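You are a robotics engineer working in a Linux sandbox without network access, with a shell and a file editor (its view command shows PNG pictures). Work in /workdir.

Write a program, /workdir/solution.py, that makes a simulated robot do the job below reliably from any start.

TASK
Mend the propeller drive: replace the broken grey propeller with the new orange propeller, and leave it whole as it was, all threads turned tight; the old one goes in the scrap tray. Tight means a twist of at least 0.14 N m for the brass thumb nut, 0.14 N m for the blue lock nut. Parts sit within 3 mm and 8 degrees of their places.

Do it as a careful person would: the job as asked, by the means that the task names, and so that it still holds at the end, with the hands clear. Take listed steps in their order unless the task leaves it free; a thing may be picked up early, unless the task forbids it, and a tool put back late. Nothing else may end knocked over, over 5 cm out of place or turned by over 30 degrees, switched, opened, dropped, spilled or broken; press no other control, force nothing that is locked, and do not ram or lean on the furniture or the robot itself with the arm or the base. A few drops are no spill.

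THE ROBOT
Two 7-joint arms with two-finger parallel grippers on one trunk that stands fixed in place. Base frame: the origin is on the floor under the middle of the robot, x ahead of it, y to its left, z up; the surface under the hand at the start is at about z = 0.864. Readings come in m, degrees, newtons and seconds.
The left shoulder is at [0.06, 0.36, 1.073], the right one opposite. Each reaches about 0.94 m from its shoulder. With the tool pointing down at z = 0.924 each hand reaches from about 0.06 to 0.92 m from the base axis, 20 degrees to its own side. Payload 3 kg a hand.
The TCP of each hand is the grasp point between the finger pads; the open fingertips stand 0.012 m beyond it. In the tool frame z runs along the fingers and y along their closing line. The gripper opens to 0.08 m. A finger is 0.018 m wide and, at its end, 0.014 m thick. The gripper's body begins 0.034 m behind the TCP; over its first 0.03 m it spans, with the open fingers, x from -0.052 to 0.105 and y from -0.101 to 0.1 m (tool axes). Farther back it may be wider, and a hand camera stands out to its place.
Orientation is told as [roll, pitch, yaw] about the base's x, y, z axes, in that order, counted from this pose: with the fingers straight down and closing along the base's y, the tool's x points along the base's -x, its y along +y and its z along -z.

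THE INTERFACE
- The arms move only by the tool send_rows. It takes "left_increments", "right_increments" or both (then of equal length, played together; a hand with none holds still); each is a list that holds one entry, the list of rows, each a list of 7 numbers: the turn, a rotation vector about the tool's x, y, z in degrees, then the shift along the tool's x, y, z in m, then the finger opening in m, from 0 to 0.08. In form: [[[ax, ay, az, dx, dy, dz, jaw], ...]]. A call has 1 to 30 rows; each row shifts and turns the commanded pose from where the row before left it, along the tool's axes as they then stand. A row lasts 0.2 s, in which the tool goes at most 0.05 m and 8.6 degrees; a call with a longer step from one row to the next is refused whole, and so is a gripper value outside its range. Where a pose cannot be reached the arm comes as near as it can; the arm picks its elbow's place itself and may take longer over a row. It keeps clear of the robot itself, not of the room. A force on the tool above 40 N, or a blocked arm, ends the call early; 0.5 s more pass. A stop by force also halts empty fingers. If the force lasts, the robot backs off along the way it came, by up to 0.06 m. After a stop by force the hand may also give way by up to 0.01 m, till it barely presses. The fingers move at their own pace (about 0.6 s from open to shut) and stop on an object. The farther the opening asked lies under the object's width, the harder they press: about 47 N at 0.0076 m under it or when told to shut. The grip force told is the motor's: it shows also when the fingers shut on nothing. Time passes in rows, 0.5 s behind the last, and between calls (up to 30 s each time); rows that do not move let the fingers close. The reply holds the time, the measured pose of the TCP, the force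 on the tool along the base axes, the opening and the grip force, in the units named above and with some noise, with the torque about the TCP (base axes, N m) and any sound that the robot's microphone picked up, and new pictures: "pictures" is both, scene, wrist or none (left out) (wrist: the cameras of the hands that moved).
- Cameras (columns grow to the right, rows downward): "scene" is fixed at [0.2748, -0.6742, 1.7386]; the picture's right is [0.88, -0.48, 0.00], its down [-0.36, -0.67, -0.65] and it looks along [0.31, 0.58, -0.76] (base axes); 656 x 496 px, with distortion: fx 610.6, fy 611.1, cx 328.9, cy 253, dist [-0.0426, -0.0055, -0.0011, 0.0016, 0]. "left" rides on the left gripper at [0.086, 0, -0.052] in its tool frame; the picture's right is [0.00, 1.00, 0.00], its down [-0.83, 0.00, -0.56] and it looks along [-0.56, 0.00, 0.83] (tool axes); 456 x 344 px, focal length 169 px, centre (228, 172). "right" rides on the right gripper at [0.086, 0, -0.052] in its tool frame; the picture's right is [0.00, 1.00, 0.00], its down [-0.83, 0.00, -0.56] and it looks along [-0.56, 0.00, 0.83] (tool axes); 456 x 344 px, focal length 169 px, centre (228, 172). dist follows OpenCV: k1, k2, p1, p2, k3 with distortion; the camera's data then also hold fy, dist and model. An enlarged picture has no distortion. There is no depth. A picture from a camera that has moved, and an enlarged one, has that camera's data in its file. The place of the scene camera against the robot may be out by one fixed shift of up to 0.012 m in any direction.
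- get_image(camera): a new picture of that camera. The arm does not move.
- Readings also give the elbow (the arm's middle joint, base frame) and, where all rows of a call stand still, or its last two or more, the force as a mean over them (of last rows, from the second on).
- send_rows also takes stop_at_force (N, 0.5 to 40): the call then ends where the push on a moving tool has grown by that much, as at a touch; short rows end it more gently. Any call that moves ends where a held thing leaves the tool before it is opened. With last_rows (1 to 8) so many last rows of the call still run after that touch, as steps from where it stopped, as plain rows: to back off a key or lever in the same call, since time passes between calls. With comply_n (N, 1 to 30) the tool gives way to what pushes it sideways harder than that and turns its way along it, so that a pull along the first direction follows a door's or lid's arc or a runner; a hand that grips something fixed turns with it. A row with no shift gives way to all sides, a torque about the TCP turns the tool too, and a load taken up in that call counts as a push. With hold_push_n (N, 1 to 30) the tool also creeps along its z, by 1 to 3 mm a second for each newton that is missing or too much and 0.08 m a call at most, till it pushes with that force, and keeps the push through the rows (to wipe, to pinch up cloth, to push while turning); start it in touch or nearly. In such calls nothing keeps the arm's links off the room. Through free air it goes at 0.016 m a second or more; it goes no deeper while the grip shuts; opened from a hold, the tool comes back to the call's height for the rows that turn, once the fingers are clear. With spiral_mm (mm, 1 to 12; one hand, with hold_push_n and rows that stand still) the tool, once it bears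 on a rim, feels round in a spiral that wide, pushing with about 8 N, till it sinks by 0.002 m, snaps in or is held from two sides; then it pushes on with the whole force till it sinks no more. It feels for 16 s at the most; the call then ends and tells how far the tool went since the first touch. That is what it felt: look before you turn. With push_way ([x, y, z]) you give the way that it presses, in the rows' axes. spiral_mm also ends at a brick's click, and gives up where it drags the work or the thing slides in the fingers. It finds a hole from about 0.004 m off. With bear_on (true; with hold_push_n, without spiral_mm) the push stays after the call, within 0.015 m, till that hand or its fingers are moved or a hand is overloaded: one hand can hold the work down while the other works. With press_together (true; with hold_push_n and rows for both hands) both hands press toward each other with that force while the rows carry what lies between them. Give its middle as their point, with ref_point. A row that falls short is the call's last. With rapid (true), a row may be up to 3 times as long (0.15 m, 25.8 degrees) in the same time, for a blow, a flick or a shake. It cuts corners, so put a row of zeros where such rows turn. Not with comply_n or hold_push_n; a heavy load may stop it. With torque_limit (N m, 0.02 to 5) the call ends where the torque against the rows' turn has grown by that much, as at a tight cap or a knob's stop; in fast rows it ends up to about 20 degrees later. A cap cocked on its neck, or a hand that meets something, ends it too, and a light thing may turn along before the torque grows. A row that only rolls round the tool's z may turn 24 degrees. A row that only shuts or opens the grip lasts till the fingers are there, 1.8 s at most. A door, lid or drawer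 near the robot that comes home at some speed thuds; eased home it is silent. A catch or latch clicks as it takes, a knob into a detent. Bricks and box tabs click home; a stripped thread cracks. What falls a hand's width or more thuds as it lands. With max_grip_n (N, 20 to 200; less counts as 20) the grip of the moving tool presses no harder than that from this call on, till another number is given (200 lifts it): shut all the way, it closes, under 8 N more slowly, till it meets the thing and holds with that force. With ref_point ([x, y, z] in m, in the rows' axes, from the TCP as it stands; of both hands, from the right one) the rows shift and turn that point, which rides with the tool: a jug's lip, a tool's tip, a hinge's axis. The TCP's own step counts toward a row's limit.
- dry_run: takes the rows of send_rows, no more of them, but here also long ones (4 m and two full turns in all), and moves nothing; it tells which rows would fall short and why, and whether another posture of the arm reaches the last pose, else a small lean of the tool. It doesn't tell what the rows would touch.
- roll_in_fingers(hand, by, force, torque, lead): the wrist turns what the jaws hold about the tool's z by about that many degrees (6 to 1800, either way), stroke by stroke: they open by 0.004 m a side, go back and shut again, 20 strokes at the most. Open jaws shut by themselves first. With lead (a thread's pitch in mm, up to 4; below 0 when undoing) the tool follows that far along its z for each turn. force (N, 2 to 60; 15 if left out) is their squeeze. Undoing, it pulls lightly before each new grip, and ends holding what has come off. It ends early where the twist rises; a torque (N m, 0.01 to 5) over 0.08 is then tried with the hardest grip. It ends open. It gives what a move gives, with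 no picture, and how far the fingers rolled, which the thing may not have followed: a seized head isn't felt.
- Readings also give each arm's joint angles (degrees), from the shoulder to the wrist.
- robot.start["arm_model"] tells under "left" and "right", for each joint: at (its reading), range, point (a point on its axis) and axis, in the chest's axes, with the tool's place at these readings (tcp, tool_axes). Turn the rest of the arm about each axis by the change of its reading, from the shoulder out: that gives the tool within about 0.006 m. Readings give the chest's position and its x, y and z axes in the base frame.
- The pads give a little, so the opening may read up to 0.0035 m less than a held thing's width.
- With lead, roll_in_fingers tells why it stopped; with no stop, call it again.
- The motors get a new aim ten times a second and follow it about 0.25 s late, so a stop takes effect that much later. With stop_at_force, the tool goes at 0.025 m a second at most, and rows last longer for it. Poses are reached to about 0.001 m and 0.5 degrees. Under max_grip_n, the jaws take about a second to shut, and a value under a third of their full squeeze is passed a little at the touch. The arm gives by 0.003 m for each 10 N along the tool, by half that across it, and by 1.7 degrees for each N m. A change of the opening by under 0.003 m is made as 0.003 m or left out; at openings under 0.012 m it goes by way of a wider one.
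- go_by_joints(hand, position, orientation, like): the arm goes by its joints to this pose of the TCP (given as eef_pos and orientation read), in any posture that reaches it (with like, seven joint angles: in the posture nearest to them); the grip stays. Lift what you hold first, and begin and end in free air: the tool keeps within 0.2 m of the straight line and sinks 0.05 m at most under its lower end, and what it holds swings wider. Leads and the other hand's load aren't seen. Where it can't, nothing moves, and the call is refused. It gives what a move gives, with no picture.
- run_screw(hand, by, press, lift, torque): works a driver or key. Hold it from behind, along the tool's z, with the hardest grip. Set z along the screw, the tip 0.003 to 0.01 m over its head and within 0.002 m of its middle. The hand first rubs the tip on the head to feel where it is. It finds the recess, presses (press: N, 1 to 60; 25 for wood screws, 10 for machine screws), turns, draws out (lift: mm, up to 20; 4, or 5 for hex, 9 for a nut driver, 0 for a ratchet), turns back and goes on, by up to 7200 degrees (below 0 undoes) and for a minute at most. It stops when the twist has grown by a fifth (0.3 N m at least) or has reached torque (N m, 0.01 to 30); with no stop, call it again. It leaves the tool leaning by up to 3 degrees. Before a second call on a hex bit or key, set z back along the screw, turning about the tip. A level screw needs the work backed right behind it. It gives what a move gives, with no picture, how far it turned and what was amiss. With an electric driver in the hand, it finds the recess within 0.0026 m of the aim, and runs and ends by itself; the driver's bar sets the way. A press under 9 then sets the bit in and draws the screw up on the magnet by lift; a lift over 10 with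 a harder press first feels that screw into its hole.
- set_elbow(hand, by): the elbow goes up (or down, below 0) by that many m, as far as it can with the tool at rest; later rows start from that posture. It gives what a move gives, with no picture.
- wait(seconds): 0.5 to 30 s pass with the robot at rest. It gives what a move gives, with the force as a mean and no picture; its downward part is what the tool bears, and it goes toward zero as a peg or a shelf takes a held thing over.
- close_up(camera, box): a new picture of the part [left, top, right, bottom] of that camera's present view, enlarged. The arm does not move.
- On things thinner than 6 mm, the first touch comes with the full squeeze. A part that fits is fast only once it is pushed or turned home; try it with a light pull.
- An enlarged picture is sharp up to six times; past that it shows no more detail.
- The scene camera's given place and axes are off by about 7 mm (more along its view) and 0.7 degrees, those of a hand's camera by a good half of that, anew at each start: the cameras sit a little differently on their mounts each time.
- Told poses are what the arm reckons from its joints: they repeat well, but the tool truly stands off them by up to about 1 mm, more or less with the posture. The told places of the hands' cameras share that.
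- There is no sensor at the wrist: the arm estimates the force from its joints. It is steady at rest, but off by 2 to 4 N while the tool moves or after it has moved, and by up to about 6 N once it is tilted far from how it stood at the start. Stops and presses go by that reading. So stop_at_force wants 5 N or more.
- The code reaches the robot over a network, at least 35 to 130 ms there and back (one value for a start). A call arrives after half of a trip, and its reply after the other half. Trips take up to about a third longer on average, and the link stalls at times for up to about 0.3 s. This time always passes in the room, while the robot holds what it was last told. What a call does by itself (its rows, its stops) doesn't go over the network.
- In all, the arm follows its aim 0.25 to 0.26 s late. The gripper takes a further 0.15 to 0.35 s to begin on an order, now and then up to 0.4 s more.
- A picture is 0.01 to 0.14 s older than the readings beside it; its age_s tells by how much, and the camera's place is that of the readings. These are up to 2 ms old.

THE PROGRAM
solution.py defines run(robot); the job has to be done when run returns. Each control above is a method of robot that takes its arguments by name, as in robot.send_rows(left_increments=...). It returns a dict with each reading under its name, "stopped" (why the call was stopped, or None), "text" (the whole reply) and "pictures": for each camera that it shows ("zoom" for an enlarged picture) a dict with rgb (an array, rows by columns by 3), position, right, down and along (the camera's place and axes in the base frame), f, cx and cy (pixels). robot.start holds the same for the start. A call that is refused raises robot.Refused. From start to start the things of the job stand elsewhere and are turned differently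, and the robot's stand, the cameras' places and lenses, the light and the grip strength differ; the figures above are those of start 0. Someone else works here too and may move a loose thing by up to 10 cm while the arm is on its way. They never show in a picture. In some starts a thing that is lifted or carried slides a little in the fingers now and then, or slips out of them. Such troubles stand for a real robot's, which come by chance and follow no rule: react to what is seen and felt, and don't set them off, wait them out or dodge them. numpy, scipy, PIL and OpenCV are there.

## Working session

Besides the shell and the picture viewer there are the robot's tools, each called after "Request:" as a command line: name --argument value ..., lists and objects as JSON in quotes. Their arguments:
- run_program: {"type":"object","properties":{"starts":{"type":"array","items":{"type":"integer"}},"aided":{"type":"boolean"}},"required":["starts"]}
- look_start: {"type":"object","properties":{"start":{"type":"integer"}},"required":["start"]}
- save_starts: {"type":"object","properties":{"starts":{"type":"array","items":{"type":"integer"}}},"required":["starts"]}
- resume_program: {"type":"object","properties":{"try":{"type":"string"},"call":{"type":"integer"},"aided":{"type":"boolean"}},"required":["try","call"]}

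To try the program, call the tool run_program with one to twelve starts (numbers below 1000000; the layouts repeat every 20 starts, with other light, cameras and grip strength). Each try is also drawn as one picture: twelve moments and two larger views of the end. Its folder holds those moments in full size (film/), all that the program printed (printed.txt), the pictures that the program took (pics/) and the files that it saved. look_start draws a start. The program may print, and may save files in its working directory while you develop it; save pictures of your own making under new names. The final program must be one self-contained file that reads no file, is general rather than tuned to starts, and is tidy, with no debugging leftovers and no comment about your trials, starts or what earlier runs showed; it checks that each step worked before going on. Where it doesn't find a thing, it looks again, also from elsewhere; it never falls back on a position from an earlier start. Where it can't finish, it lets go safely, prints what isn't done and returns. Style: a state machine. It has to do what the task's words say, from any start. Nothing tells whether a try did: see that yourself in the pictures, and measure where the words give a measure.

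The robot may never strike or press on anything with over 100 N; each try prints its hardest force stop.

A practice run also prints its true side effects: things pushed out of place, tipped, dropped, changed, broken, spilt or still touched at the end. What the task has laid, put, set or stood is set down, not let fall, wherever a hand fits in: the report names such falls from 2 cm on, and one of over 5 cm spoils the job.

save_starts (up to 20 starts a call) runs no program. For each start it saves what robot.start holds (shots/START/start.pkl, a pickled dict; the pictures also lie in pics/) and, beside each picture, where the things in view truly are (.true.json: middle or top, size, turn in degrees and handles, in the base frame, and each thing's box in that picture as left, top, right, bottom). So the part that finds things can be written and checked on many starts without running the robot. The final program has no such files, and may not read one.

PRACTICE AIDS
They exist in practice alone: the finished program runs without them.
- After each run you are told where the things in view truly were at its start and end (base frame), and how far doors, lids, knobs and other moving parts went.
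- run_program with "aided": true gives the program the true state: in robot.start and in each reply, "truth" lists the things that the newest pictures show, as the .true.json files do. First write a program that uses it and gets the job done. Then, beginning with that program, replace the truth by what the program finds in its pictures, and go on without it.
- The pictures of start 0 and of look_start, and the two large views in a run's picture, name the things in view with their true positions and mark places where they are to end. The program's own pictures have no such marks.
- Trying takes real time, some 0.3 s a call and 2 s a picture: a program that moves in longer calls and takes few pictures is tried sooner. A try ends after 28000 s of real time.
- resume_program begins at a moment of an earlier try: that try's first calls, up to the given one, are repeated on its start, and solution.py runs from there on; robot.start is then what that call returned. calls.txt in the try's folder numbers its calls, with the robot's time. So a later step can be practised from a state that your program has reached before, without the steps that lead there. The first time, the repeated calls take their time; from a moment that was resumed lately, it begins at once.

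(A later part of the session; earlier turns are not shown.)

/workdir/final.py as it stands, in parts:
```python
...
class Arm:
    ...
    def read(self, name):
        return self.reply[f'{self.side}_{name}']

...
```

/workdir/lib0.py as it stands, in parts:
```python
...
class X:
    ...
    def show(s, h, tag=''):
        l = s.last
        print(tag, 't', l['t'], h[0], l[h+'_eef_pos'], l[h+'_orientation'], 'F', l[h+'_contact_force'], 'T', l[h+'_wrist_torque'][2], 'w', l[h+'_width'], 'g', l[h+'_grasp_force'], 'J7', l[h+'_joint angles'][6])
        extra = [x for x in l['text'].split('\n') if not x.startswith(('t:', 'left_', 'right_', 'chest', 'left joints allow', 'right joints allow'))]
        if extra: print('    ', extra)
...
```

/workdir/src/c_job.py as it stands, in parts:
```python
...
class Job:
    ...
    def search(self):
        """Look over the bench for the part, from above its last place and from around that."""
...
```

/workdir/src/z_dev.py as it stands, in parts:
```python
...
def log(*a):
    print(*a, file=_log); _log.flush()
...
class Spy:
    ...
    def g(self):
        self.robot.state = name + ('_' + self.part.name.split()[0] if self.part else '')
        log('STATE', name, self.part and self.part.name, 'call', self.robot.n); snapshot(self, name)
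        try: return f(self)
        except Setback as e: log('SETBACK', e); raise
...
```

Request:
run_program --starts '[4,6,7,8,9,10,11,12,13,16,17,18]' --aided true

```text
start 4: the program ran to its end; ended at 1563 s after 1064 calls; force stops 0; side effects: none; picture: runs/018_start4/film.png
truly, at the start (base frame, m): new orange propeller middle [0.63, -0.28, 0.89], turned -90.0 degrees; spinner cone middle [0.675, 0.02, 1.013], turned -90.0 degrees; broken grey propeller middle [0.675, 0.039, 0.982], turned -90.0 degrees; scrap tray top [0.645, 0.36, 0.868], turned -90.0 degrees; propeller leaflet middle [0.785, -0.324, 0.997], turned -85.0 degrees; scrap tray middle [0.645, 0.36, 0.875], turned -90.0 degrees
truly, at the end (base frame, m): new orange propeller middle [0.675, 0.02, 0.982], turned -90.0 degrees; propeller washer middle [0.675, 0.02, 0.991], turned -90.0 degrees; brass thumb nut middle [0.747, 0.22, 0.878], turned -157.0 degrees; blue lock nut middle [0.771, 0.284, 0.869], turned -18.0 degrees; spinner cone middle [0.665, 0.749, 0.901], turned -90.0 degrees; broken grey propeller middle [0.644, 0.358, 0.874], turned -90.0 degrees; scrap tray top [0.645, 0.36, 0.868], turned -90.0 degrees; scrap tray middle [0.645, 0.36, 0.875], turned -90.0 degrees; propeller leaflet middle [0.785, -0.324, 0.997], turned -85.0 degrees
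truly, parts that move: upper right workbench drawer slides from 0 (shut) to 300 (open) mm: 0 at the start, 0 to 0 on the way, 0 at the end; lower right workbench drawer slides from 0 (shut) to 300 (open) mm: 0 at the start, 0 to 0 on the way, 0 at the end; upper left workbench drawer slides from 0 (shut) to 300 (open) mm: 0 at the start, 0 to 0 on the way, 0 at the end; vice jaw slides from 0 (shut) to 80 (open) mm: 0 at the start, 0 to 0 on the way, 0 at the end; lower left workbench drawer slides from 0 (shut) to 300 (open) mm: 0 at the start, 0 to 0 on the way, 0 at the end
PARK: no bare place is found on the bench
PARK: no bare place is found on the bench
PARK: no bare place is found on the bench
PICK_UP: the new propeller slipped out of the fingers
PICK_UP: the brass thumb nut slipped out of the fingers
PARK: the brass thumb nut slipped out of the fingers
PICK_UP: the brass thumb nut slipped out of the fingers
PARK: the brass thumb nut slipped out of the fingers
RECOVER: the brass thumb nut is nowhere in sight
RECOVER: the brass thumb nut is nowhere in sight
RECOVER: the brass thumb nut is nowhere in sight
Not done: fit the brass thumb nut; fit the blue lock nut; fit the spinner cone

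start 6: the program ran to its end; ended at 802 s after 476 calls; force stops 0; side effects: none; picture: runs/018_start6/film.png
truly, at the start (base frame, m): new orange propeller middle [0.63, -0.28, 0.89], turned -90.0 degrees; spinner cone middle [0.675, 0.02, 1.013], turned -90.0 degrees; broken grey propeller middle [0.675, 0.039, 0.982], turned -90.0 degrees; scrap tray top [0.645, 0.36, 0.868], turned -90.0 degrees
truly, at the end (base frame, m): new orange propeller middle [0.675, 0.02, 0.982], turned -86.0 degrees; propeller washer middle [0.675, 0.02, 0.991], turned -87.0 degrees; brass thumb nut middle [0.675, 0.02, 0.999], turned 53.0 degrees; blue lock nut middle [0.675, 0.02, 1.01], turned 52.0 degrees; spinner cone middle [0.675, 0.02, 1.013], turned -91.0 degrees; broken grey propeller middle [0.644, 0.356, 0.874], turned -90.0 degrees; scrap tray middle [0.645, 0.36, 0.875], turned -90.0 degrees; propeller leaflet middle [0.814, -0.323, 0.997], turned -84.0 degrees
truly, parts that move: upper right workbench drawer slides from 0 (shut) to 300 (open) mm: 0 at the start, 0 to 0 on the way, 0 at the end; lower right workbench drawer slides from 0 (shut) to 300 (open) mm: 0 at the start, 0 to 0 on the way, 0 at the end; upper left workbench drawer slides from 0 (shut) to 300 (open) mm: 0 at the start, 0 to 0 on the way, 0 at the end; vice jaw slides from 0 (shut) to 80 (open) mm: 0 at the start, 0 to 0 on the way, 0 at the end; lower left workbench drawer slides from 0 (shut) to 300 (open) mm: 0 at the start, 0 to 0 on the way, 0 at the end; vice handle turns from 0 (shut) to 7200 (open) degrees: 0 at the start, 0 to 0 on the way, 0 at the end
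The propeller is replaced.

start 7: the program ran to its end; ended at 358 s after 239 calls; force stops 7, the hardest at 65 N; side effects: none; picture: runs/018_start7/film.png
truly, at the start (base frame, m): new orange propeller middle [0.63, -0.28, 0.89], turned -90.0 degrees; spinner cone middle [0.675, 0.02, 1.013], turned -90.0 degrees; broken grey propeller middle [0.675, 0.038, 0.982], turned -90.0 degrees; scrap tray top [0.645, 0.36, 0.868], turned -90.0 degrees; scrap tray middle [0.645, 0.36, 0.875], turned -90.0 degrees; propeller leaflet middle [0.793, -0.307, 0.997], turned -83.0 degrees
truly, at the end (base frame, m): new orange propeller middle [0.63, -0.28, 0.89], turned -90.0 degrees; propeller washer middle [0.664, 0.155, 0.866], turned -1.0 degrees; brass thumb nut middle [0.767, 0.209, 0.869], turned -18.0 degrees; blue lock nut middle [0.773, 0.285, 0.869], turned -17.0 degrees; spinner cone middle [0.66, 0.677, 0.901], turned -90.0 degrees; broken grey propeller middle [0.675, 0.038, 0.982], turned -90.0 degrees; scrap tray top [0.645, 0.36, 0.868], turned -90.0 degrees; scrap tray middle [0.645, 0.36, 0.875], turned -90.0 degrees; propeller leaflet middle [0.793, -0.307, 0.997], turned -83.0 degrees
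truly, parts that move: upper right workbench drawer slides from 0 (shut) to 300 (open) mm: 0 at the start, 0 to 0 on the way, 0 at the end; lower right workbench drawer slides from 0 (shut) to 300 (open) mm: 0 at the start, 0 to 0 on the way, 0 at the end; upper left workbench drawer slides from 0 (shut) to 300 (open) mm: 0 at the start, 0 to 0 on the way, 0 at the end; vice jaw slides from 0 (shut) to 80 (open) mm: 0 at the start, 0 to 0 on the way, 0 at the end; vice handle turns from 0 (shut) to 7200 (open) degrees: 0 at the start, 0 to 0 on the way, 0 at the end; lower left workbench drawer slides from 0 (shut) to 300 (open) mm: 0 at the start, 0 to 0 on the way, 0 at the end
PARK: no bare place is found on the bench
PARK: no bare place is found on the bench
PARK: the left arm was stopped: stopped in row 5 (left hand): the force on the tool passed its limit at 44 N (the readings are from after the stop); the commanded pose is now the measured one
PARK: the left arm was stopped: stopped in row 5 (left hand): the force on the tool passed its limit at 44 N (the readings are from after the stop); the commanded pose is now the measured one
PARK: the left arm was stopped: stopped in row 5 (left hand): the force on the tool passed its limit at 46 N (the readings are from after the stop); the commanded pose is now the measured one
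PARK: the left arm was stopped: stopped in row 5 (left hand): the force on the tool passed its limit at 46 N (the readings are from after the stop); the commanded pose is now the measured one
PARK: the left arm was stopped: stopped in row 5 (left hand): the force on the tool passed its limit at 65 N (the readings are from after the stop); the commanded pose is now the measured one
PARK: the left arm was stopped: stopped in row 5 (left hand): the force on the tool passed its limit at 50 N (the readings are from after the stop); the commanded pose is now the measured one
PARK: the left arm was stopped: stopped in row 5 (left hand): the force on the tool passed its limit at 43 N (the readings are from after the stop); the commanded pose is now the measured one
Not done: take off the washer; scrap the old propeller; fit the new propeller; fit the washer; fit the brass thumb nut; fit the blue lock nut; fit the spinner cone

start 8: the program ran to its end; ended at 351 s after 273 calls; force stops 0; side effects: none; picture: runs/018_start8/film.png
truly, at the start (base frame, m): new orange propeller middle [0.63, -0.28, 0.89], turned -90.0 degrees; spinner cone middle [0.675, 0.02, 1.013], turned -90.0 degrees; broken grey propeller middle [0.675, 0.039, 0.982], turned -90.0 degrees; scrap tray top [0.645, 0.36, 0.868], turned -90.0 degrees
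truly, at the end (base frame, m): new orange propeller middle [0.63, -0.28, 0.89], turned -90.0 degrees; propeller washer middle [0.675, 0.02, 0.991], turned -90.0 degrees; brass thumb nut middle [0.675, 0.02, 0.999], turned -90.0 degrees; blue lock nut middle [0.757, 0.21, 0.876], turned 59.0 degrees; broken grey propeller middle [0.675, 0.039, 0.982], turned -90.0 degrees; scrap tray top [0.645, 0.36, 0.868], turned -90.0 degrees; scrap tray middle [0.645, 0.36, 0.875], turned -90.0 degrees; propeller leaflet middle [0.814, -0.3, 0.997], turned -89.0 degrees
truly, parts that move: upper right workbench drawer slides from 0 (shut) to 300 (open) mm: 0 at the start, 0 to 0 on the way, 0 at the end; lower right workbench drawer slides from 0 (shut) to 300 (open) mm: 0 at the start, 0 to 0 on the way, 0 at the end; upper left workbench drawer slides from 0 (shut) to 300 (open) mm: 0 at the start, 0 to 0 on the way, 0 at the end; vice jaw slides from 0 (shut) to 80 (open) mm: 0 at the start, 0 to 0 on the way, 0 at the end; lower left workbench drawer slides from 0 (shut) to 300 (open) mm: 0 at the start, 0 to 0 on the way, 0 at the end; vice handle turns from 0 (shut) to 7200 (open) degrees: 0 at the start, 0 to 0 on the way, 0 at the end
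PARK: the blue lock nut slipped out of the fingers
PICK_UP: the blue lock nut is not found from close by
RECOVER: the blue lock nut is nowhere in sight
PICK_UP: the blue lock nut is not found from close by
RECOVER: the blue lock nut is nowhere in sight
PICK_UP: the blue lock nut is not found from close by
RECOVER: the blue lock nut is nowhere in sight
Not done: take off the blue lock nut; take off the brass thumb nut; take off the washer; scrap the old propeller; fit the new propeller; fit the washer; fit the brass thumb nut; fit the blue lock nut; fit the spinner cone

start 9: the program ran to its end; ended at 811 s after 496 calls; force stops 0; side effects: none; picture: runs/018_start9/film.png
truly, at the start (base frame, m): new orange propeller middle [0.63, -0.28, 0.89], turned -90.0 degrees; spinner cone middle [0.675, 0.02, 1.013], turned -90.0 degrees; broken grey propeller middle [0.675, 0.038, 0.982], turned -90.0 degrees; scrap tray top [0.645, 0.36, 0.868], turned -90.0 degrees; scrap tray middle [0.645, 0.36, 0.875], turned -90.0 degrees; propeller leaflet middle [0.791, -0.315, 0.997], turned -84.0 degrees
truly, at the end (base frame, m): new orange propeller middle [0.675, 0.02, 0.982], turned -90.0 degrees; brass thumb nut middle [0.675, 0.02, 0.999], turned 51.0 degrees; blue lock nut middle [0.675, 0.02, 1.01], turned 52.0 degrees; spinner cone middle [0.675, 0.02, 1.013], turned -90.0 degrees; broken grey propeller middle [0.646, 0.363, 0.874], turned -90.0 degrees; scrap tray top [0.645, 0.36, 0.868], turned -90.0 degrees; scrap tray middle [0.645, 0.36, 0.875], turned -90.0 degrees; propeller leaflet middle [0.791, -0.315, 0.997], turned -84.0 degrees
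truly, parts that move: upper right workbench drawer slides from 0 (shut) to 300 (open) mm: 0 at the start, 0 to 0 on the way, 0 at the end; lower right workbench drawer slides from 0 (shut) to 300 (open) mm: 0 at the start, 0 to 0 on the way, 0 at the end; upper left workbench drawer slides from 0 (shut) to 300 (open) mm: 0 at the start, 0 to 0 on the way, 0 at the end; vice jaw slides from 0 (shut) to 80 (open) mm: 0 at the start, 0 to 0 on the way, 0 at the end; vice handle turns from 0 (shut) to 7200 (open) degrees: 0 at the start, 0 to 0 on the way, 0 at the end; lower left workbench drawer slides from 0 (shut) to 300 (open) mm: 0 at the start, 0 to 0 on the way, 0 at the end
PARK: no bare place is found on the bench
MOUNT: the brass thumb nut slipped out of the fingers
The propeller is replaced.

start 10: the program ran to its end; ended at 818 s after 492 calls; force stops 0; side effects: none; picture: runs/018_start10/film.png
truly, at the start (base frame, m): new orange propeller middle [0.63, -0.28, 0.89], turned -90.0 degrees; spinner cone middle [0.675, 0.02, 1.013], turned -90.0 degrees; broken grey propeller middle [0.675, 0.039, 0.982], turned -90.0 degrees; scrap tray top [0.645, 0.36, 0.868], turned -90.0 degrees; scrap tray middle [0.645, 0.36, 0.875], turned -90.0 degrees
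truly, at the end (base frame, m): new orange propeller middle [0.675, 0.02, 0.982], turned -91.0 degrees; propeller washer middle [0.674, 0.02, 0.991], turned -90.0 degrees; brass thumb nut middle [0.675, 0.02, 0.999], turned -17.0 degrees; blue lock nut middle [0.675, 0.02, 1.01], turned 53.0 degrees; spinner cone middle [0.675, 0.02, 1.013], turned -90.0 degrees; broken grey propeller middle [0.646, 0.36, 0.874], turned -90.0 degrees; scrap tray top [0.645, 0.36, 0.868], turned -90.0 degrees; scrap tray middle [0.645, 0.36, 0.875], turned -90.0 degrees; propeller leaflet middle [0.808, -0.35, 0.997], turned -95.0 degrees
truly, parts that move: upper right workbench drawer slides from 0 (shut) to 300 (open) mm: 0 at the start, 0 to 0 on the way, 0 at the end; lower right workbench drawer slides from 0 (shut) to 300 (open) mm: 0 at the start, 0 to 0 on the way, 0 at the end; upper left workbench drawer slides from 0 (shut) to 300 (open) mm: 0 at the start, 0 to 0 on the way, 0 at the end; vice jaw slides from 0 (shut) to 80 (open) mm: 0 at the start, 0 to 0 on the way, 0 at the end; lower left workbench drawer slides from 0 (shut) to 300 (open) mm: 0 at the start, 0 to 0 on the way, 0 at the end; vice handle turns from 0 (shut) to 7200 (open) degrees: 0 at the start, 0 to 0 on the way, 0 at the end
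PICK_UP: the fingers missed the washer
The propeller is replaced.

start 11: the program ran to its end; ended at 4877 s after 3190 calls; force stops 0; side effects: none; picture: runs/018_start11/film.png
truly, at the start (base frame, m): new orange propeller middle [0.63, -0.28, 0.89], turned -90.0 degrees; spinner cone middle [0.675, 0.02, 1.013], turned -90.0 degrees; broken grey propeller middle [0.675, 0.039, 0.982], turned -90.0 degrees; scrap tray top [0.645, 0.36, 0.868], turned -90.0 degrees; propeller leaflet middle [0.801, -0.314, 0.997], turned -98.0 degrees; scrap tray middle [0.645, 0.36, 0.875], turned -90.0 degrees
truly, at the end (base frame, m): new orange propeller middle [0.675, 0.02, 0.982], turned -94.0 degrees; propeller washer middle [0.675, 0.021, 0.991], turned -5.0 degrees; brass thumb nut middle [0.675, 0.019, 0.998], turned -4.0 degrees; blue lock nut middle [0.768, 0.283, 0.869], turned -18.0 degrees; spinner cone middle [0.66, 0.696, 0.901], turned -90.0 degrees; broken grey propeller middle [0.646, 0.361, 0.874], turned -90.0 degrees; scrap tray top [0.645, 0.36, 0.868], turned -90.0 degrees; scrap tray middle [0.645, 0.36, 0.875], turned -90.0 degrees; propeller leaflet middle [0.801, -0.314, 0.997], turned -98.0 degrees
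truly, parts that move: upper right workbench drawer slides from 0 (shut) to 300 (open) mm: 0 at the start, 0 to 0 on the way, 0 at the end; lower right workbench drawer slides from 0 (shut) to 300 (open) mm: 0 at the start, 0 to 0 on the way, 0 at the end; upper left workbench drawer slides from 0 (shut) to 300 (open) mm: 0 at the start, 0 to 0 on the way, 0 at the end; vice jaw slides from 0 (shut) to 80 (open) mm: 0 at the start, 0 to 0 on the way, 0 at the end; vice handle turns from 0 (shut) to 7200 (open) degrees: 0 at the start, 0 to 0 on the way, 0 at the end; lower left workbench drawer slides from 0 (shut) to 300 (open) mm: 0 at the start, 0 to 0 on the way, 0 at the end
PARK: no bare place is found on the bench
PARK: no bare place is found on the bench
PARK: no bare place is found on the bench
MOUNT: the washer slipped out of the fingers
PARK: the brass thumb nut slipped out of the fingers
PARK: the brass thumb nut slipped out of the fingers
PICK_UP: the brass thumb nut slipped out of the fingers
PICK_UP: the brass thumb nut slipped out of the fingers
PICK_UP: the brass thumb nut slipped out of the fingers
PARK: the brass thumb nut slipped out of the fingers
SEAT: the brass thumb nut does not go home
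Not done: fit the brass thumb nut; fit the blue lock nut; fit the spinner cone

start 12: the program ran to its end; ended at 426 s after 293 calls; force stops 0; side effects: broken propeller is still touched; picture: runs/018_start12/film.png
truly, at the start (base frame, m): new orange propeller middle [0.63, -0.33, 0.89], turned -90.0 degrees; spinner cone middle [0.675, -0.03, 1.013], turned -90.0 degrees; broken grey propeller middle [0.675, -0.012, 0.982], turned -90.0 degrees; scrap tray top [0.645, 0.31, 0.868], turned -90.0 degrees; scrap tray middle [0.645, 0.31, 0.875], turned -90.0 degrees; propeller leaflet middle [0.8, -0.386, 0.997], turned -95.0 degrees
truly, at the end (base frame, m): new orange propeller middle [0.63, -0.33, 0.89], turned -90.0 degrees; propeller washer middle [0.772, 0.181, 0.866], turned 1.0 degrees; brass thumb nut middle [0.776, 0.328, 0.869], turned -10.0 degrees; blue lock nut middle [0.771, 0.253, 0.869], turned -12.0 degrees; spinner cone middle [0.66, 0.657, 0.901], turned -90.0 degrees; broken grey propeller middle [0.478, 0.341, 1.204], turned 0.0 degrees; scrap tray top [0.645, 0.31, 0.868], turned -90.0 degrees; scrap tray middle [0.645, 0.31, 0.875], turned -90.0 degrees; propeller leaflet middle [0.8, -0.386, 0.997], turned -95.0 degrees
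truly, parts that move: upper right workbench drawer slides from 0 (shut) to 300 (open) mm: 0 at the start, 0 to 0 on the way, 0 at the end; lower right workbench drawer slides from 0 (shut) to 300 (open) mm: 0 at the start, 0 to 0 on the way, 0 at the end; upper left workbench drawer slides from 0 (shut) to 300 (open) mm: 0 at the start, 0 to 0 on the way, 0 at the end; vice jaw slides from 0 (shut) to 80 (open) mm: 0 at the start, 0 to 0 on the way, 0 at the end; lower left workbench drawer slides from 0 (shut) to 300 (open) mm: 0 at the start, 0 to 0 on the way, 0 at the end
PARK: no bare place is found on the bench
SCRAP: the floor of the tray is not found
PARK: no bare place is found on the bench
PARK: no bare place is found on the bench
PARK: no bare place is found on the bench
PARK: no bare place is found on the bench
PARK: no bare place is found on the bench
PARK: the left arm does not reach [0.844 0.292 1.081]
Not done: scrap the old propeller; fit the new propeller; fit the washer; fit the brass thumb nut; fit the blue lock nut; fit the spinner cone
GIVE_UP: the left arm does not reach [0.844 0.292 1.081]

start 13: the program ran to its end; ended at 437 s after 289 calls; force stops 5, the hardest at 64 N; side effects: none; picture: runs/018_start13/film.png
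truly, at the start (base frame, m): new orange propeller middle [0.63, -0.28, 0.89], turned -90.0 degrees; spinner cone middle [0.675, 0.02, 1.013], turned -90.0 degrees; broken grey propeller middle [0.675, 0.039, 0.982], turned -90.0 degrees; scrap tray top [0.645, 0.36, 0.868], turned -90.0 degrees; propeller leaflet middle [0.806, -0.35, 0.997], turned -95.0 degrees; scrap tray middle [0.645, 0.36, 0.875], turned -90.0 degrees
truly, at the end (base frame, m): new orange propeller middle [0.63, -0.28, 0.89], turned -90.0 degrees; propeller washer middle [0.66, 0.147, 0.866], turned -54.0 degrees; brass thumb nut middle [0.764, 0.208, 0.869], turned -15.0 degrees; blue lock nut middle [0.768, 0.283, 0.869], turned -16.0 degrees; spinner cone middle [0.661, 0.696, 0.901], turned -90.0 degrees; broken grey propeller middle [0.676, 0.038, 0.982], turned -94.0 degrees; scrap tray top [0.645, 0.36, 0.868], turned -90.0 degrees; scrap tray middle [0.645, 0.36, 0.875], turned -90.0 degrees; propeller leaflet middle [0.806, -0.35, 0.997], turned -95.0 degrees
truly, parts that move: upper right workbench drawer slides from 0 (shut) to 300 (open) mm: 0 at the start, 0 to 0 on the way, 0 at the end; lower right workbench drawer slides from 0 (shut) to 300 (open) mm: 0 at the start, 0 to 0 on the way, 0 at the end; upper left workbench drawer slides from 0 (shut) to 300 (open) mm: 0 at the start, 0 to 0 on the way, 0 at the end; vice jaw slides from 0 (shut) to 80 (open) mm: 0 at the start, 0 to 0 on the way, 0 at the end; lower left workbench drawer slides from 0 (shut) to 300 (open) mm: 0 at the start, 0 to 0 on the way, 0 at the end
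MEASURE: the cone is not seen from close by
MEASURE: the cone is not seen from close by
SURVEY: the right arm does not reach [ 0.46  -0.2    1.284]
MEASURE: the cone is not seen from close by
PARK: no bare place is found on the bench
PARK: no bare place is found on the bench
PARK: the washer slipped out of the fingers
PARK: no bare place is found on the bench
PARK: the left arm was stopped: stopped in row 5 (left hand): the force on the tool passed its limit at 42 N (the readings are from after the stop); the commanded pose is now the measured one
PARK: the left arm was stopped: stopped in row 5 (left hand): the force on the tool passed its limit at 40 N (the readings are from after the stop); the commanded pose is now the measured one
PARK: the left arm was stopped: stopped in row 5 (left hand): the force on the tool passed its limit at 61 N (the readings are from after the stop); the commanded pose is now the measured one
PARK: the left arm was stopped: stopped in row 5 (left hand): the force on the tool passed its limit at 43 N (the readings are from after the stop); the commanded pose is now the measured one
PARK: the left arm was stopped: stopped in row 5 (left hand): the force on the tool passed its limit at 64 N (the readings are from after the stop); the commanded pose is now the measured one
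Not done: take off the washer; scrap the old propeller; fit the new propeller; fit the washer; fit the brass thumb nut; fit the blue lock nut; fit the spinner cone

start 16: the program ran to its end; ended at 435 s after 308 calls; force stops 0; side effects: broken propeller was dropped, not set down; picture: runs/018_start16/film.png
truly, at the start (base frame, m): new orange propeller middle [0.63, -0.28, 0.89], turned -90.0 degrees; spinner cone middle [0.675, 0.02, 1.013], turned -90.0 degrees; broken grey propeller middle [0.675, 0.039, 0.982], turned -90.0 degrees; scrap tray top [0.645, 0.36, 0.868], turned -90.0 degrees; scrap tray middle [0.645, 0.36, 0.875], turned -90.0 degrees
truly, at the end (base frame, m): new orange propeller middle [0.63, -0.28, 0.89], turned -90.0 degrees; propeller washer middle [0.773, 0.436, 0.866], turned 18.0 degrees; brass thumb nut middle [0.778, 0.359, 0.869], turned -17.0 degrees; blue lock nut middle [0.774, 0.283, 0.869], turned -17.0 degrees; broken grey propeller middle [0.576, 0.11, 0.87], turned -131.0 degrees; scrap tray top [0.645, 0.36, 0.868], turned -90.0 degrees; scrap tray middle [0.645, 0.36, 0.875], turned -90.0 degrees; propeller leaflet middle [0.823, -0.322, 0.997], turned -93.0 degrees
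truly, parts that move: upper right workbench drawer slides from 0 (shut) to 300 (open) mm: 0 at the start, 0 to 0 on the way, 0 at the end; lower right workbench drawer slides from 0 (shut) to 300 (open) mm: 0 at the start, 0 to 0 on the way, 0 at the end; upper left workbench drawer slides from 0 (shut) to 300 (open) mm: 0 at the start, 0 to 0 on the way, 0 at the end; vice jaw slides from 0 (shut) to 80 (open) mm: 0 at the start, 0 to 0 on the way, 0 at the end; lower left workbench drawer slides from 0 (shut) to 300 (open) mm: 0 at the start, 0 to 0 on the way, 0 at the end
PARK: no bare place is found on the bench
SCRAP: the floor of the tray is not found
PARK: no bare place is found on the bench
PARK: no bare place is found on the bench
PARK: no bare place is found on the bench
PARK: the old propeller slipped out of the fingers
PICK_UP: the hand met something on its way to the old propeller
PICK_UP: the hand met something on its way to the old propeller
Not done: scrap the old propeller; fit the new propeller; fit the washer; fit the brass thumb nut; fit the blue lock nut; fit the spinner cone

start 17: the program ran to its end; ended at 795 s after 471 calls; force stops 0; side effects: none; picture: runs/018_start17/film.png
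truly, at the start (base frame, m): new orange propeller middle [0.63, -0.33, 0.89], turned -90.0 degrees; spinner cone middle [0.675, -0.03, 1.013], turned -90.0 degrees; broken grey propeller middle [0.675, -0.012, 0.982], turned -90.0 degrees; scrap tray top [0.645, 0.31, 0.868], turned -90.0 degrees
truly, at the end (base frame, m): new orange propeller middle [0.675, -0.03, 0.982], turned -91.0 degrees; propeller washer middle [0.675, -0.03, 0.991], turned -90.0 degrees; brass thumb nut middle [0.675, -0.03, 0.999], turned 51.0 degrees; blue lock nut middle [0.675, -0.03, 1.01], turned 52.0 degrees; spinner cone middle [0.675, -0.03, 1.013], turned -90.0 degrees; broken grey propeller middle [0.646, 0.346, 0.878], turned -90.0 degrees; scrap tray top [0.645, 0.31, 0.868], turned -90.0 degrees; scrap tray middle [0.645, 0.31, 0.875], turned -90.0 degrees; propeller leaflet middle [0.814, -0.36, 0.997], turned -89.0 degrees
truly, parts that move: upper right workbench drawer slides from 0 (shut) to 300 (open) mm: 0 at the start, 0 to 0 on the way, 0 at the end; lower right workbench drawer slides from 0 (shut) to 300 (open) mm: 0 at the start, 0 to 0 on the way, 0 at the end; upper left workbench drawer slides from 0 (shut) to 300 (open) mm: 0 at the start, 0 to 0 on the way, 0 at the end; vice jaw slides from 0 (shut) to 80 (open) mm: 0 at the start, 0 to 0 on the way, 0 at the end; lower left workbench drawer slides from 0 (shut) to 300 (open) mm: 0 at the start, 0 to 0 on the way, 0 at the end; vice handle turns from 0 (shut) to 7200 (open) degrees: 0 at the start, 0 to 0 on the way, 0 at the end
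The propeller is replaced.

start 18: the program ran to its end; ended at 806 s after 486 calls; force stops 0; side effects: none; picture: runs/018_start18/film.png
truly, at the start (base frame, m): new orange propeller middle [0.63, -0.28, 0.89], turned -90.0 degrees; spinner cone middle [0.675, 0.02, 1.013], turned -90.0 degrees; broken grey propeller middle [0.675, 0.038, 0.982], turned -90.0 degrees; scrap tray top [0.645, 0.36, 0.868], turned -90.0 degrees; scrap tray middle [0.645, 0.36, 0.875], turned -90.0 degrees
truly, at the end (base frame, m): new orange propeller middle [0.675, 0.02, 0.982], turned -90.0 degrees; propeller washer middle [0.675, 0.02, 0.991], turned -100.0 degrees; brass thumb nut middle [0.675, 0.02, 0.999], turned 53.0 degrees; blue lock nut middle [0.675, 0.02, 1.01], turned 52.0 degrees; spinner cone middle [0.675, 0.02, 1.013], turned -90.0 degrees; broken grey propeller middle [0.646, 0.365, 0.874], turned -90.0 degrees; scrap tray top [0.645, 0.36, 0.868], turned -90.0 degrees; scrap tray middle [0.645, 0.36, 0.875], turned -90.0 degrees; propeller leaflet middle [0.814, -0.299, 0.997], turned -91.0 degrees
truly, parts that move: upper right workbench drawer slides from 0 (shut) to 300 (open) mm: 0 at the start, 0 to 0 on the way, 0 at the end; lower right workbench drawer slides from 0 (shut) to 300 (open) mm: 0 at the start, 0 to 0 on the way, 0 at the end; upper left workbench drawer slides from 0 (shut) to 300 (open) mm: 0 at the start, 0 to 0 on the way, 0 at the end; vice jaw slides from 0 (shut) to 80 (open) mm: 0 at the start, 0 to 0 on the way, 0 at the end; lower left workbench drawer slides from 0 (shut) to 300 (open) mm: 0 at the start, 0 to 0 on the way, 0 at the end; vice handle turns from 0 (shut) to 7200 (open)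 degrees: 0 at the start, 0 to 0 on the way, 0 at the end
The propeller is replaced.
```

```bash
cd /workdir && cat > show.sh <<'EOF'
#!/bin/bash
# show.sh run from to : compact log lines between call numbers
awk -v a=$2 -v b=$3 '{ if (match($0,/^  #[0-9]+/)) n=substr($0,4,RLENGTH-3)+0; if (n>=a && n<=b) print }' runs/$1/log.txt | sed -e 's/send //' -e "s/{'max_grip_n': 200}//" -e "s/{'stop_at_force': \([0-9]*\)}/S\1/" -e "s/stopped in row/row/" -e "s/ (left hand)//" -e "s/; the commanded pose is now the measured one//" -e 's/^ *//' -e 's/, /,/g' | cut -c1-${4:-190}
EOF
chmod +x show.sh; for s in 4 8 9 11 13 16; do echo "== $s"; grep -B3 "slipped" runs/018_start$s/log.txt | grep -v "^--" | grep -v "^STATE" | sed -e 's/send //' -e 's/^ *//' -e 's/, /,/g' | cut -c1-230 | head -14; done
```

```text
== 4
TRUE new [0.63,-0.28,0.891] -90.0 2
#273 t407 r n4 p[0.6297,-0.2787,0.9254] o[-4.8,0.1,90.1] F[-1.2,0.1,-1.2] w0.0104 g0 J-86  ['stopped in row 4 (right hand): the held thing left the tool; the commanded pose is now the measured one']
TRUE new [0.631,-0.28,0.89] -89.0 0
SETBACK the new propeller slipped out of the fingers
TRUE brass [0.761,0.187,0.87] -88.0 0
#685 t1022 l n4 p[0.7623,0.188,0.9027] o[0.0,0.0,-158.6] F[0.1,-1.0,-0.4] w0.0000 g34 J-121  ['stopped in row 4 (left hand): the held thing left the tool; the commanded pose is now the measured one']
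TRUE brass [0.762,0.186,0.869] -84.0 0
SETBACK the brass thumb nut slipped out of the fingers
#787 t1168 l n8 p[0.7622,0.189,1.0048] o[-0.2,-0.1,-158.8] F[-0.5,-1.3,-1.5] w0.0000 g34 J-123  ['stopped in row 5 (left hand): the held thing left the tool; the commanded pose is now the measured one']
TRUE brass [0.778,0.14,0.869] 51.0 180
SETBACK the brass thumb nut slipped out of the fingers
#885 t1312 l n1 p[0.7628,0.1883,0.8777] o[0.1,0.2,-158.9] F[-0.9,0.7,2.1] w0.0255 g46 J-120 {'max_grip_n': 200} 
#886 t1314 l n4 p[0.7628,0.1884,0.9021] o[0.1,0.2,-158.9] F[-1.3,-1.0,-0.4] w0.0000 g33 J-120  ['stopped in row 4 (left hand): the held thing left the tool; the commanded pose is now the measured one']
TRUE brass [0.763,0.184,0.869] 127.0 180
== 8
#99 t155 l n2 p[0.6753,0.0201,1.0832] o[-0.1,-0.2,-0.4] F[0.7,0.3,-0.2] w0.0227 g36 J30  
#100 t157 l n8 p[0.7678,0.2623,1.0837] o[-0.2,-0.2,-0.1] F[-0.4,2.0,-1.0] w0.0000 g27 J8  ['heard: thud','stopped in row 8 (left hand): the held thing left the tool; the commanded pose is now the measured one']
SETBACK the blue lock nut slipped out of the fingers
== 9
#303 t472 l n8 p[0.7733,0.3595,0.9956] o[0.0,-0.2,0.0] F[0.1,0.4,-0.7] w0.0000 g26 J1  ['stopped in row 5 (left hand): the held thing left the tool; the commanded pose is now the measured one']
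TRUE brass [0.773,0.386,0.869] -19.0 0
SETBACK the brass thumb nut slipped out of the fingers
== 11
#295 t465 l n8 p[0.8134,0.3849,0.9725] o[0.1,-0.1,0.0] F[0.2,0.3,-0.4] w0.0000 g35 J-2  ['stopped in row 4 (left hand): the held thing left the tool; the commanded pose is now the measured one']
TRUE washer [0.818,0.388,0.866] -32.0 0
SETBACK the washer slipped out of the fingers
#522 t814 l n8 p[0.7654,0.2084,1.0061] o[0.1,-0.1,-137.0] F[1.9,0.3,-2.1] w0.0000 g36 J-109  ['stopped in row 5 (left hand): the held thing left the tool; the commanded pose is now the measured one']
TRUE brass [0.742,0.257,0.869] -30.0 180
SETBACK the brass thumb nut slipped out of the fingers
#589 t918 l n8 p[0.7661,0.209,1.0002] o[0.0,-0.2,-137.1] F[1.5,0.2,-0.9] w0.0000 g36 J-107  ['stopped in row 5 (left hand): the held thing left the tool; the commanded pose is now the measured one']
TRUE brass [0.767,0.206,0.869] 22.0 180
SETBACK the brass thumb nut slipped out of the fingers
#1169 t1796 l n1 p[0.7655,0.2078,0.8775] o[-0.1,0.1,-136.9] F[0.6,-1.0,0.3] w0.0260 g47 J-100 {'max_grip_n': 200} 
#1170 t1798 l n4 p[0.7655,0.2078,0.9023] o[0.0,0.1,-136.9] F[0.5,1.8,-0.2] w0.0000 g35 J-100  ['stopped in row 4 (left hand): the held thing left the tool; the commanded pose is now the measured one']
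TRUE brass [0.765,0.207,0.869] -142.0 180
SETBACK the brass thumb nut slipped out of the fingers
TRUE brass [0.765,0.207,0.87] 125.0 180
== 13
#234 t356 l n2 p[0.6748,0.02,1.0821] o[0.0,0.2,-90.1] F[-0.8,-0.3,-1.2] w0.0255 g39 J-56  
#235 t358 l n4 p[0.6744,0.0199,1.082] o[-0.2,0.0,-0.6] F[-1.1,0.5,-1.3] w0.0255 g39 J30  
#236 t361 l n13 p[0.7544,0.4822,1.08] o[-0.3,0.2,-0.1] F[-1.0,0.1,-0.5] w0.0000 g31 J-12  ['heard: thud','stopped in row 13 (left hand): the held thing left the tool; the commanded pose is now the measured one']
SETBACK the washer slipped out of the fingers
== 16
#268 get_image left p036_park_old
#269 t385 l n12 p[0.6564,0.1002,1.0815] o[0.2,0.1,-90.1] F[-2.3,-1.5,1.9] w0.0000 g30 J-64  ['stopped in row 12 (left hand): the held thing left the tool; the commanded pose is now the measured one']
TRUE old [0.598,0.091,0.911] -123.0 77
SETBACK the old propeller slipped out of the fingers
```

```bash
cd /workdir && cat > slips.py <<'EOF'
import re,sys,glob,numpy as np
pat=re.compile(r'#(\d+) t(\d+) (\w+) ([lr]) n(\d+) p\[(.*?)\] o\[(.*?)\] F\[.*?\] w([\d.]+) g(\d+)')
KEY={'spinner':'cone','blue':'blue','brass':'brass','washer':'washer','old':'old','new':'new'}
for run in sys.argv[1:]:
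    L=open(run+'/log.txt').read().split('\n'); part=None; ep=None; eps=[]; last=None
    for l in L:
        if l.startswith('STATE'):
            w=l.split(); part=KEY.get(w[2]); st=w[1]
        m=pat.search(l)
        if m:
            n,t=int(m[1]),int(m[2]); p=np.array(eval(m[6])); w=float(m[8]); g=int(m[9])
            left='left the tool' in l
            held=g>15 and w>0.015
            if ep is None and held: ep=dict(part=part,st=st,n=n,t0=t,p=p,z0=p[2],d=0,off=[],tl=None,calls=0)
            elif ep is not None:
                ep['d']+=np.linalg.norm(p-ep['p']); ep['p']=p
                if ep['tl'] is None and ep['d']>0.01: ep['tl']=lt
                if left or not held:
                    ep['T']=t-(ep['tl'] or t); ep['slip']=left; ep['z']=p[2]
                    if ep['d']>0.02: eps.append(ep)
                    ep=None
            last=p; lt=t
        m=re.search(r'TRUE (\w+) \[(.*?)\]',l)
        if m and ep and m[1]==ep['part']: ep['off'].append(round(1000*(last[2]-eval(m[2])[2])))
    print(run,'lifts',len(eps),'dist %.1f'%sum(e['d'] for e in eps),'time',sum(e['T'] for e in eps),'slips',sum(e['slip'] for e in eps))
    out=[]
    for e in eps:
        o=e['off']; sl=(max(o)-min(o)) if o else 0
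        out.append('%s%s(%.2fm %ds%s)'%('*' if e['slip'] else '',e['part'],e['d'],e['T'],' s%d'%sl if sl>1 else ''))
    print('   ',' '.join(out))
EOF
python3 slips.py runs/016_* runs/018_*
```

```text
runs/016_start2 lifts 10 dist 6.6 time 148 slips 0
    cone(0.84m 13s) blue(0.54m 11s) brass(0.62m 11s s2) washer(0.71m 14s) old(0.64m 18s) new(0.58m 12s) washer(0.71m 14s s2) brass(0.63m 18s) blue(0.54m 17s s2) cone(0.80m 20s s3)
runs/016_start3 lifts 6 dist 4.2 time 88 slips 0
    cone(0.84m 14s) blue(0.54m 11s) brass(0.62m 12s) washer(0.71m 14s) old(0.93m 27s) new(0.54m 10s)
runs/018_start10 lifts 10 dist 6.6 time 168 slips 0
    cone(0.84m 17s) blue(0.54m 14s) brass(0.62m 13s) washer(0.70m 16s) old(0.65m 19s s2) new(0.58m 14s) washer(0.69m 13s) brass(0.63m 18s) blue(0.55m 21s s2) cone(0.85m 23s)
runs/018_start11 lifts 172 dist 72.1 time 2417 slips 7
    cone(0.99m 20s) blue(0.54m 13s) brass(0.99m 21s) washer(1.49m 25s) old(0.65m 20s) new(0.58m 14s) *washer(0.09m 3s) washer(0.69m 16s) brass(0.41m 14s) brass(0.42m 15s) brass(0.41m 14s) brass(0.41m 14s) brass(0.41m 15s) brass(0.42m 14s) brass(0.41m 15s) brass(0.42m 14s) brass(0.41m 14s) brass(0.41m 14s s2) brass(0.42m 14s) *brass(0.13m 3s) brass(0.47m 15s) brass(0.41m 15s) brass(0.42m 15s) *brass(0.12m 3s) brass(0.42m 14s) brass(0.41m 15s s2) brass(0.41m 14s s3) brass(0.42m 14s) brass(0.41m 15s) brass(0.41m 15s) brass(0.41m 15s) brass(0.41m 15s) brass(0.42m 14s) brass(0.41m 14s) brass(0.42m 14s) brass(0.41m 14s) brass(0.41m 14s) brass(0.41m 14s s3) brass(0.41m 15s) brass(0.41m 15s) brass(0.41m 15s) brass(0.41m 14s) brass(0.41m 15s) brass(0.41m 14s) brass(0.42m 14s) brass(0.41m 14s) brass(0.41m 14s) brass(0.41m 14s) brass(0.41m 14s s5) brass(0.42m 14s) brass(0.41m 14s s3) brass(0.41m 14s) brass(0.42m 15s) brass(0.41m 15s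) brass(0.41m 14s) brass(0.41m 14s) brass(0.42m 14s) *brass(0.02m 2s) brass(0.42m 14s) brass(0.41m 15s s4) brass(0.41m 15s) brass(0.41m 14s) brass(0.41m 14s) brass(0.41m 14s) brass(0.41m 14s) brass(0.42m 14s s2) brass(0.41m 14s s5) brass(0.41m 14s) brass(0.42m 14s) brass(0.42m 14s) brass(0.42m 14s) brass(0.41m 14s) brass(0.41m 15s) brass(0.41m 15s s2) brass(0.41m 15s s3) brass(0.41m 14s) brass(0.41m 14s) brass(0.42m 15s) brass(0.42m 14s) brass(0.41m 14s) brass(0.42m 14s) brass(0.41m 14s) brass(0.41m 15s) brass(0.42m 16s) brass(0.41m 14s) brass(0.42m 14s) brass(0.41m 15s) brass(0.42m 14s) brass(0.41m 15s) brass(0.42m 14s) brass(0.42m 15s s2) brass(0.42m 14s) brass(0.42m 14s) brass(0.42m 14s) brass(0.41m 14s) brass(0.41m 14s) brass(0.41m 15s) brass(0.41m 15s) brass(0.41m 14s) brass(0.41m 14s) brass(0.41m 14s) brass(0.41m 15s) brass(0.42m 15s) brass(0.41m 14s s2) brass(0.42m 15s) brass(0.42m 14s) brass(0.41m 14s) *brass(0.03m 2s) brass(0.42m 15s) brass(0.41m 14s) brass(0.41m 14s) brass(0.41m 14s s2) brass(0.42m 15s) brass(0.41m 15s) brass(0.41m 15s) brass(0.41m 15s) brass(0.41m 14s) brass(0.41m 14s) brass(0.42m 14s) brass(0.41m 15s) brass(0.42m 15s) brass(0.41m 14s s2) brass(0.41m 14s) brass(0.41m 14s) brass(0.41m 14s) brass(0.42m 14s) brass(0.41m 14s) brass(0.41m 14s) brass(0.41m 16s) brass(0.41m 15s) brass(0.41m 14s) brass(0.41m 15s s2) brass(0.41m 14s) brass(0.42m 14s) brass(0.42m 14s s2) brass(0.41m 15s) brass(0.42m 14s) brass(0.42m 14s) brass(0.41m 14s) brass(0.41m 14s) brass(0.41m 14s) brass(0.41m 14s) brass(0.41m 14s) brass(0.42m 14s) brass(0.42m 14s) brass(0.41m 14s) brass(0.41m 15s) brass(0.41m 14s) brass(0.41m 14s) brass(0.41m 14s s2) *brass(0.03m 2s) brass(0.42m 14s) brass(0.41m 15s) brass(0.41m 14s) brass(0.41m 14s s3) brass(0.41m 15s) brass(0.41m 14s) brass(0.41m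 15s) brass(0.41m 14s) brass(0.41m 14s) brass(0.41m 13s s5) brass(0.41m 14s) brass(0.41m 14s) brass(0.41m 14s) brass(0.41m 15s) brass(0.41m 14s) brass(0.41m 14s) brass(0.42m 16s) brass(0.41m 14s) brass(0.41m 15s) *brass(0.13m 3s) brass(0.49m 19s)
runs/018_start12 lifts 5 dist 9.3 time 152 slips 0
    cone(0.99m 19s) blue(0.56m 13s) brass(0.65m 14s) washer(1.06m 19s) old(6.05m 87s)
runs/018_start13 lifts 5 dist 5.1 time 104 slips 1
    cone(0.99m 18s) blue(0.54m 12s) brass(0.98m 17s s3) *washer(0.55m 8s) washer(2.00m 49s)
runs/018_start16 lifts 5 dist 6.9 time 122 slips 1
    cone(0.99m 18s) blue(0.54m 12s) brass(0.63m 13s) washer(0.71m 15s) *old(3.99m 64s s9)
runs/018_start17 lifts 10 dist 6.6 time 167 slips 0
    cone(0.89m 16s) blue(0.59m 14s) brass(0.67m 14s) washer(0.55m 14s) old(0.65m 19s s2) new(0.57m 15s) washer(0.55m 16s) brass(0.68m 20s) blue(0.59m 18s) cone(0.85m 21s)
runs/018_start18 lifts 10 dist 7.3 time 182 slips 0
    cone(0.84m 15s) blue(0.54m 13s) brass(0.62m 13s) washer(0.71m 15s) old(1.24m 37s) new(0.58m 14s) washer(0.71m 15s) brass(0.63m 20s) blue(0.54m 21s) cone(0.84m 19s)
runs/018_start4 lifts 49 dist 22.2 time 656 slips 5
    cone(1.05m 19s) blue(0.54m 14s) brass(1.13m 19s) washer(1.99m 26s) old(0.64m 19s) *new(0.03m 2s) new(0.58m 27s) washer(0.68m 15s) brass(0.41m 14s) brass(0.41m 14s s2) brass(0.41m 13s) brass(0.41m 15s) brass(0.41m 14s) brass(0.41m 13s) brass(0.41m 13s) brass(0.41m 14s) brass(0.41m 15s) brass(0.41m 13s) brass(0.41m 14s) brass(0.41m 14s) brass(0.41m 14s) brass(0.41m 13s s2) brass(0.41m 14s) brass(0.41m 14s) brass(0.41m 14s) brass(0.41m 13s) brass(0.41m 14s) brass(0.41m 13s) *brass(0.03m 2s) brass(0.41m 13s) brass(0.41m 13s) brass(0.41m 13s) brass(0.41m 14s) brass(0.41m 13s) *brass(0.13m 3s) brass(0.46m 15s) brass(0.41m 13s s3) brass(0.41m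 13s) brass(0.41m 14s) brass(0.41m 14s) *brass(0.02m 2s) brass(0.42m 14s) brass(0.41m 14s) brass(0.41m 14s) brass(0.41m 13s) brass(0.41m 14s) brass(0.41m 13s) brass(0.41m 13s) *brass(0.12m 3s)
runs/018_start6 lifts 10 dist 6.9 time 175 slips 0
    cone(0.84m 15s) blue(0.54m 13s) brass(0.63m 13s) washer(0.71m 15s) old(0.93m 26s s7) new(0.58m 14s) washer(0.71m 14s) brass(0.63m 19s) blue(0.54m 21s) cone(0.83m 25s s11)
runs/018_start7 lifts 4 dist 4.7 time 108 slips 0
    cone(1.00m 19s s2) blue(0.54m 12s) brass(0.99m 18s s2) washer(2.15m 59s s2)
runs/018_start8 lifts 2 dist 1.1 time 19 slips 1
    cone(0.83m 14s s7) *blue(0.32m 5s)
runs/018_start9 lifts 11 dist 7.0 time 173 slips 1
    cone(0.99m 19s s3) blue(0.54m 12s) brass(0.63m 13s) washer(0.71m 15s) old(0.65m 19s) new(0.57m 14s s2) washer(0.71m 15s) *brass(0.12m 3s) brass(0.65m 19s) blue(0.54m 22s) cone(0.92m 22s)
```

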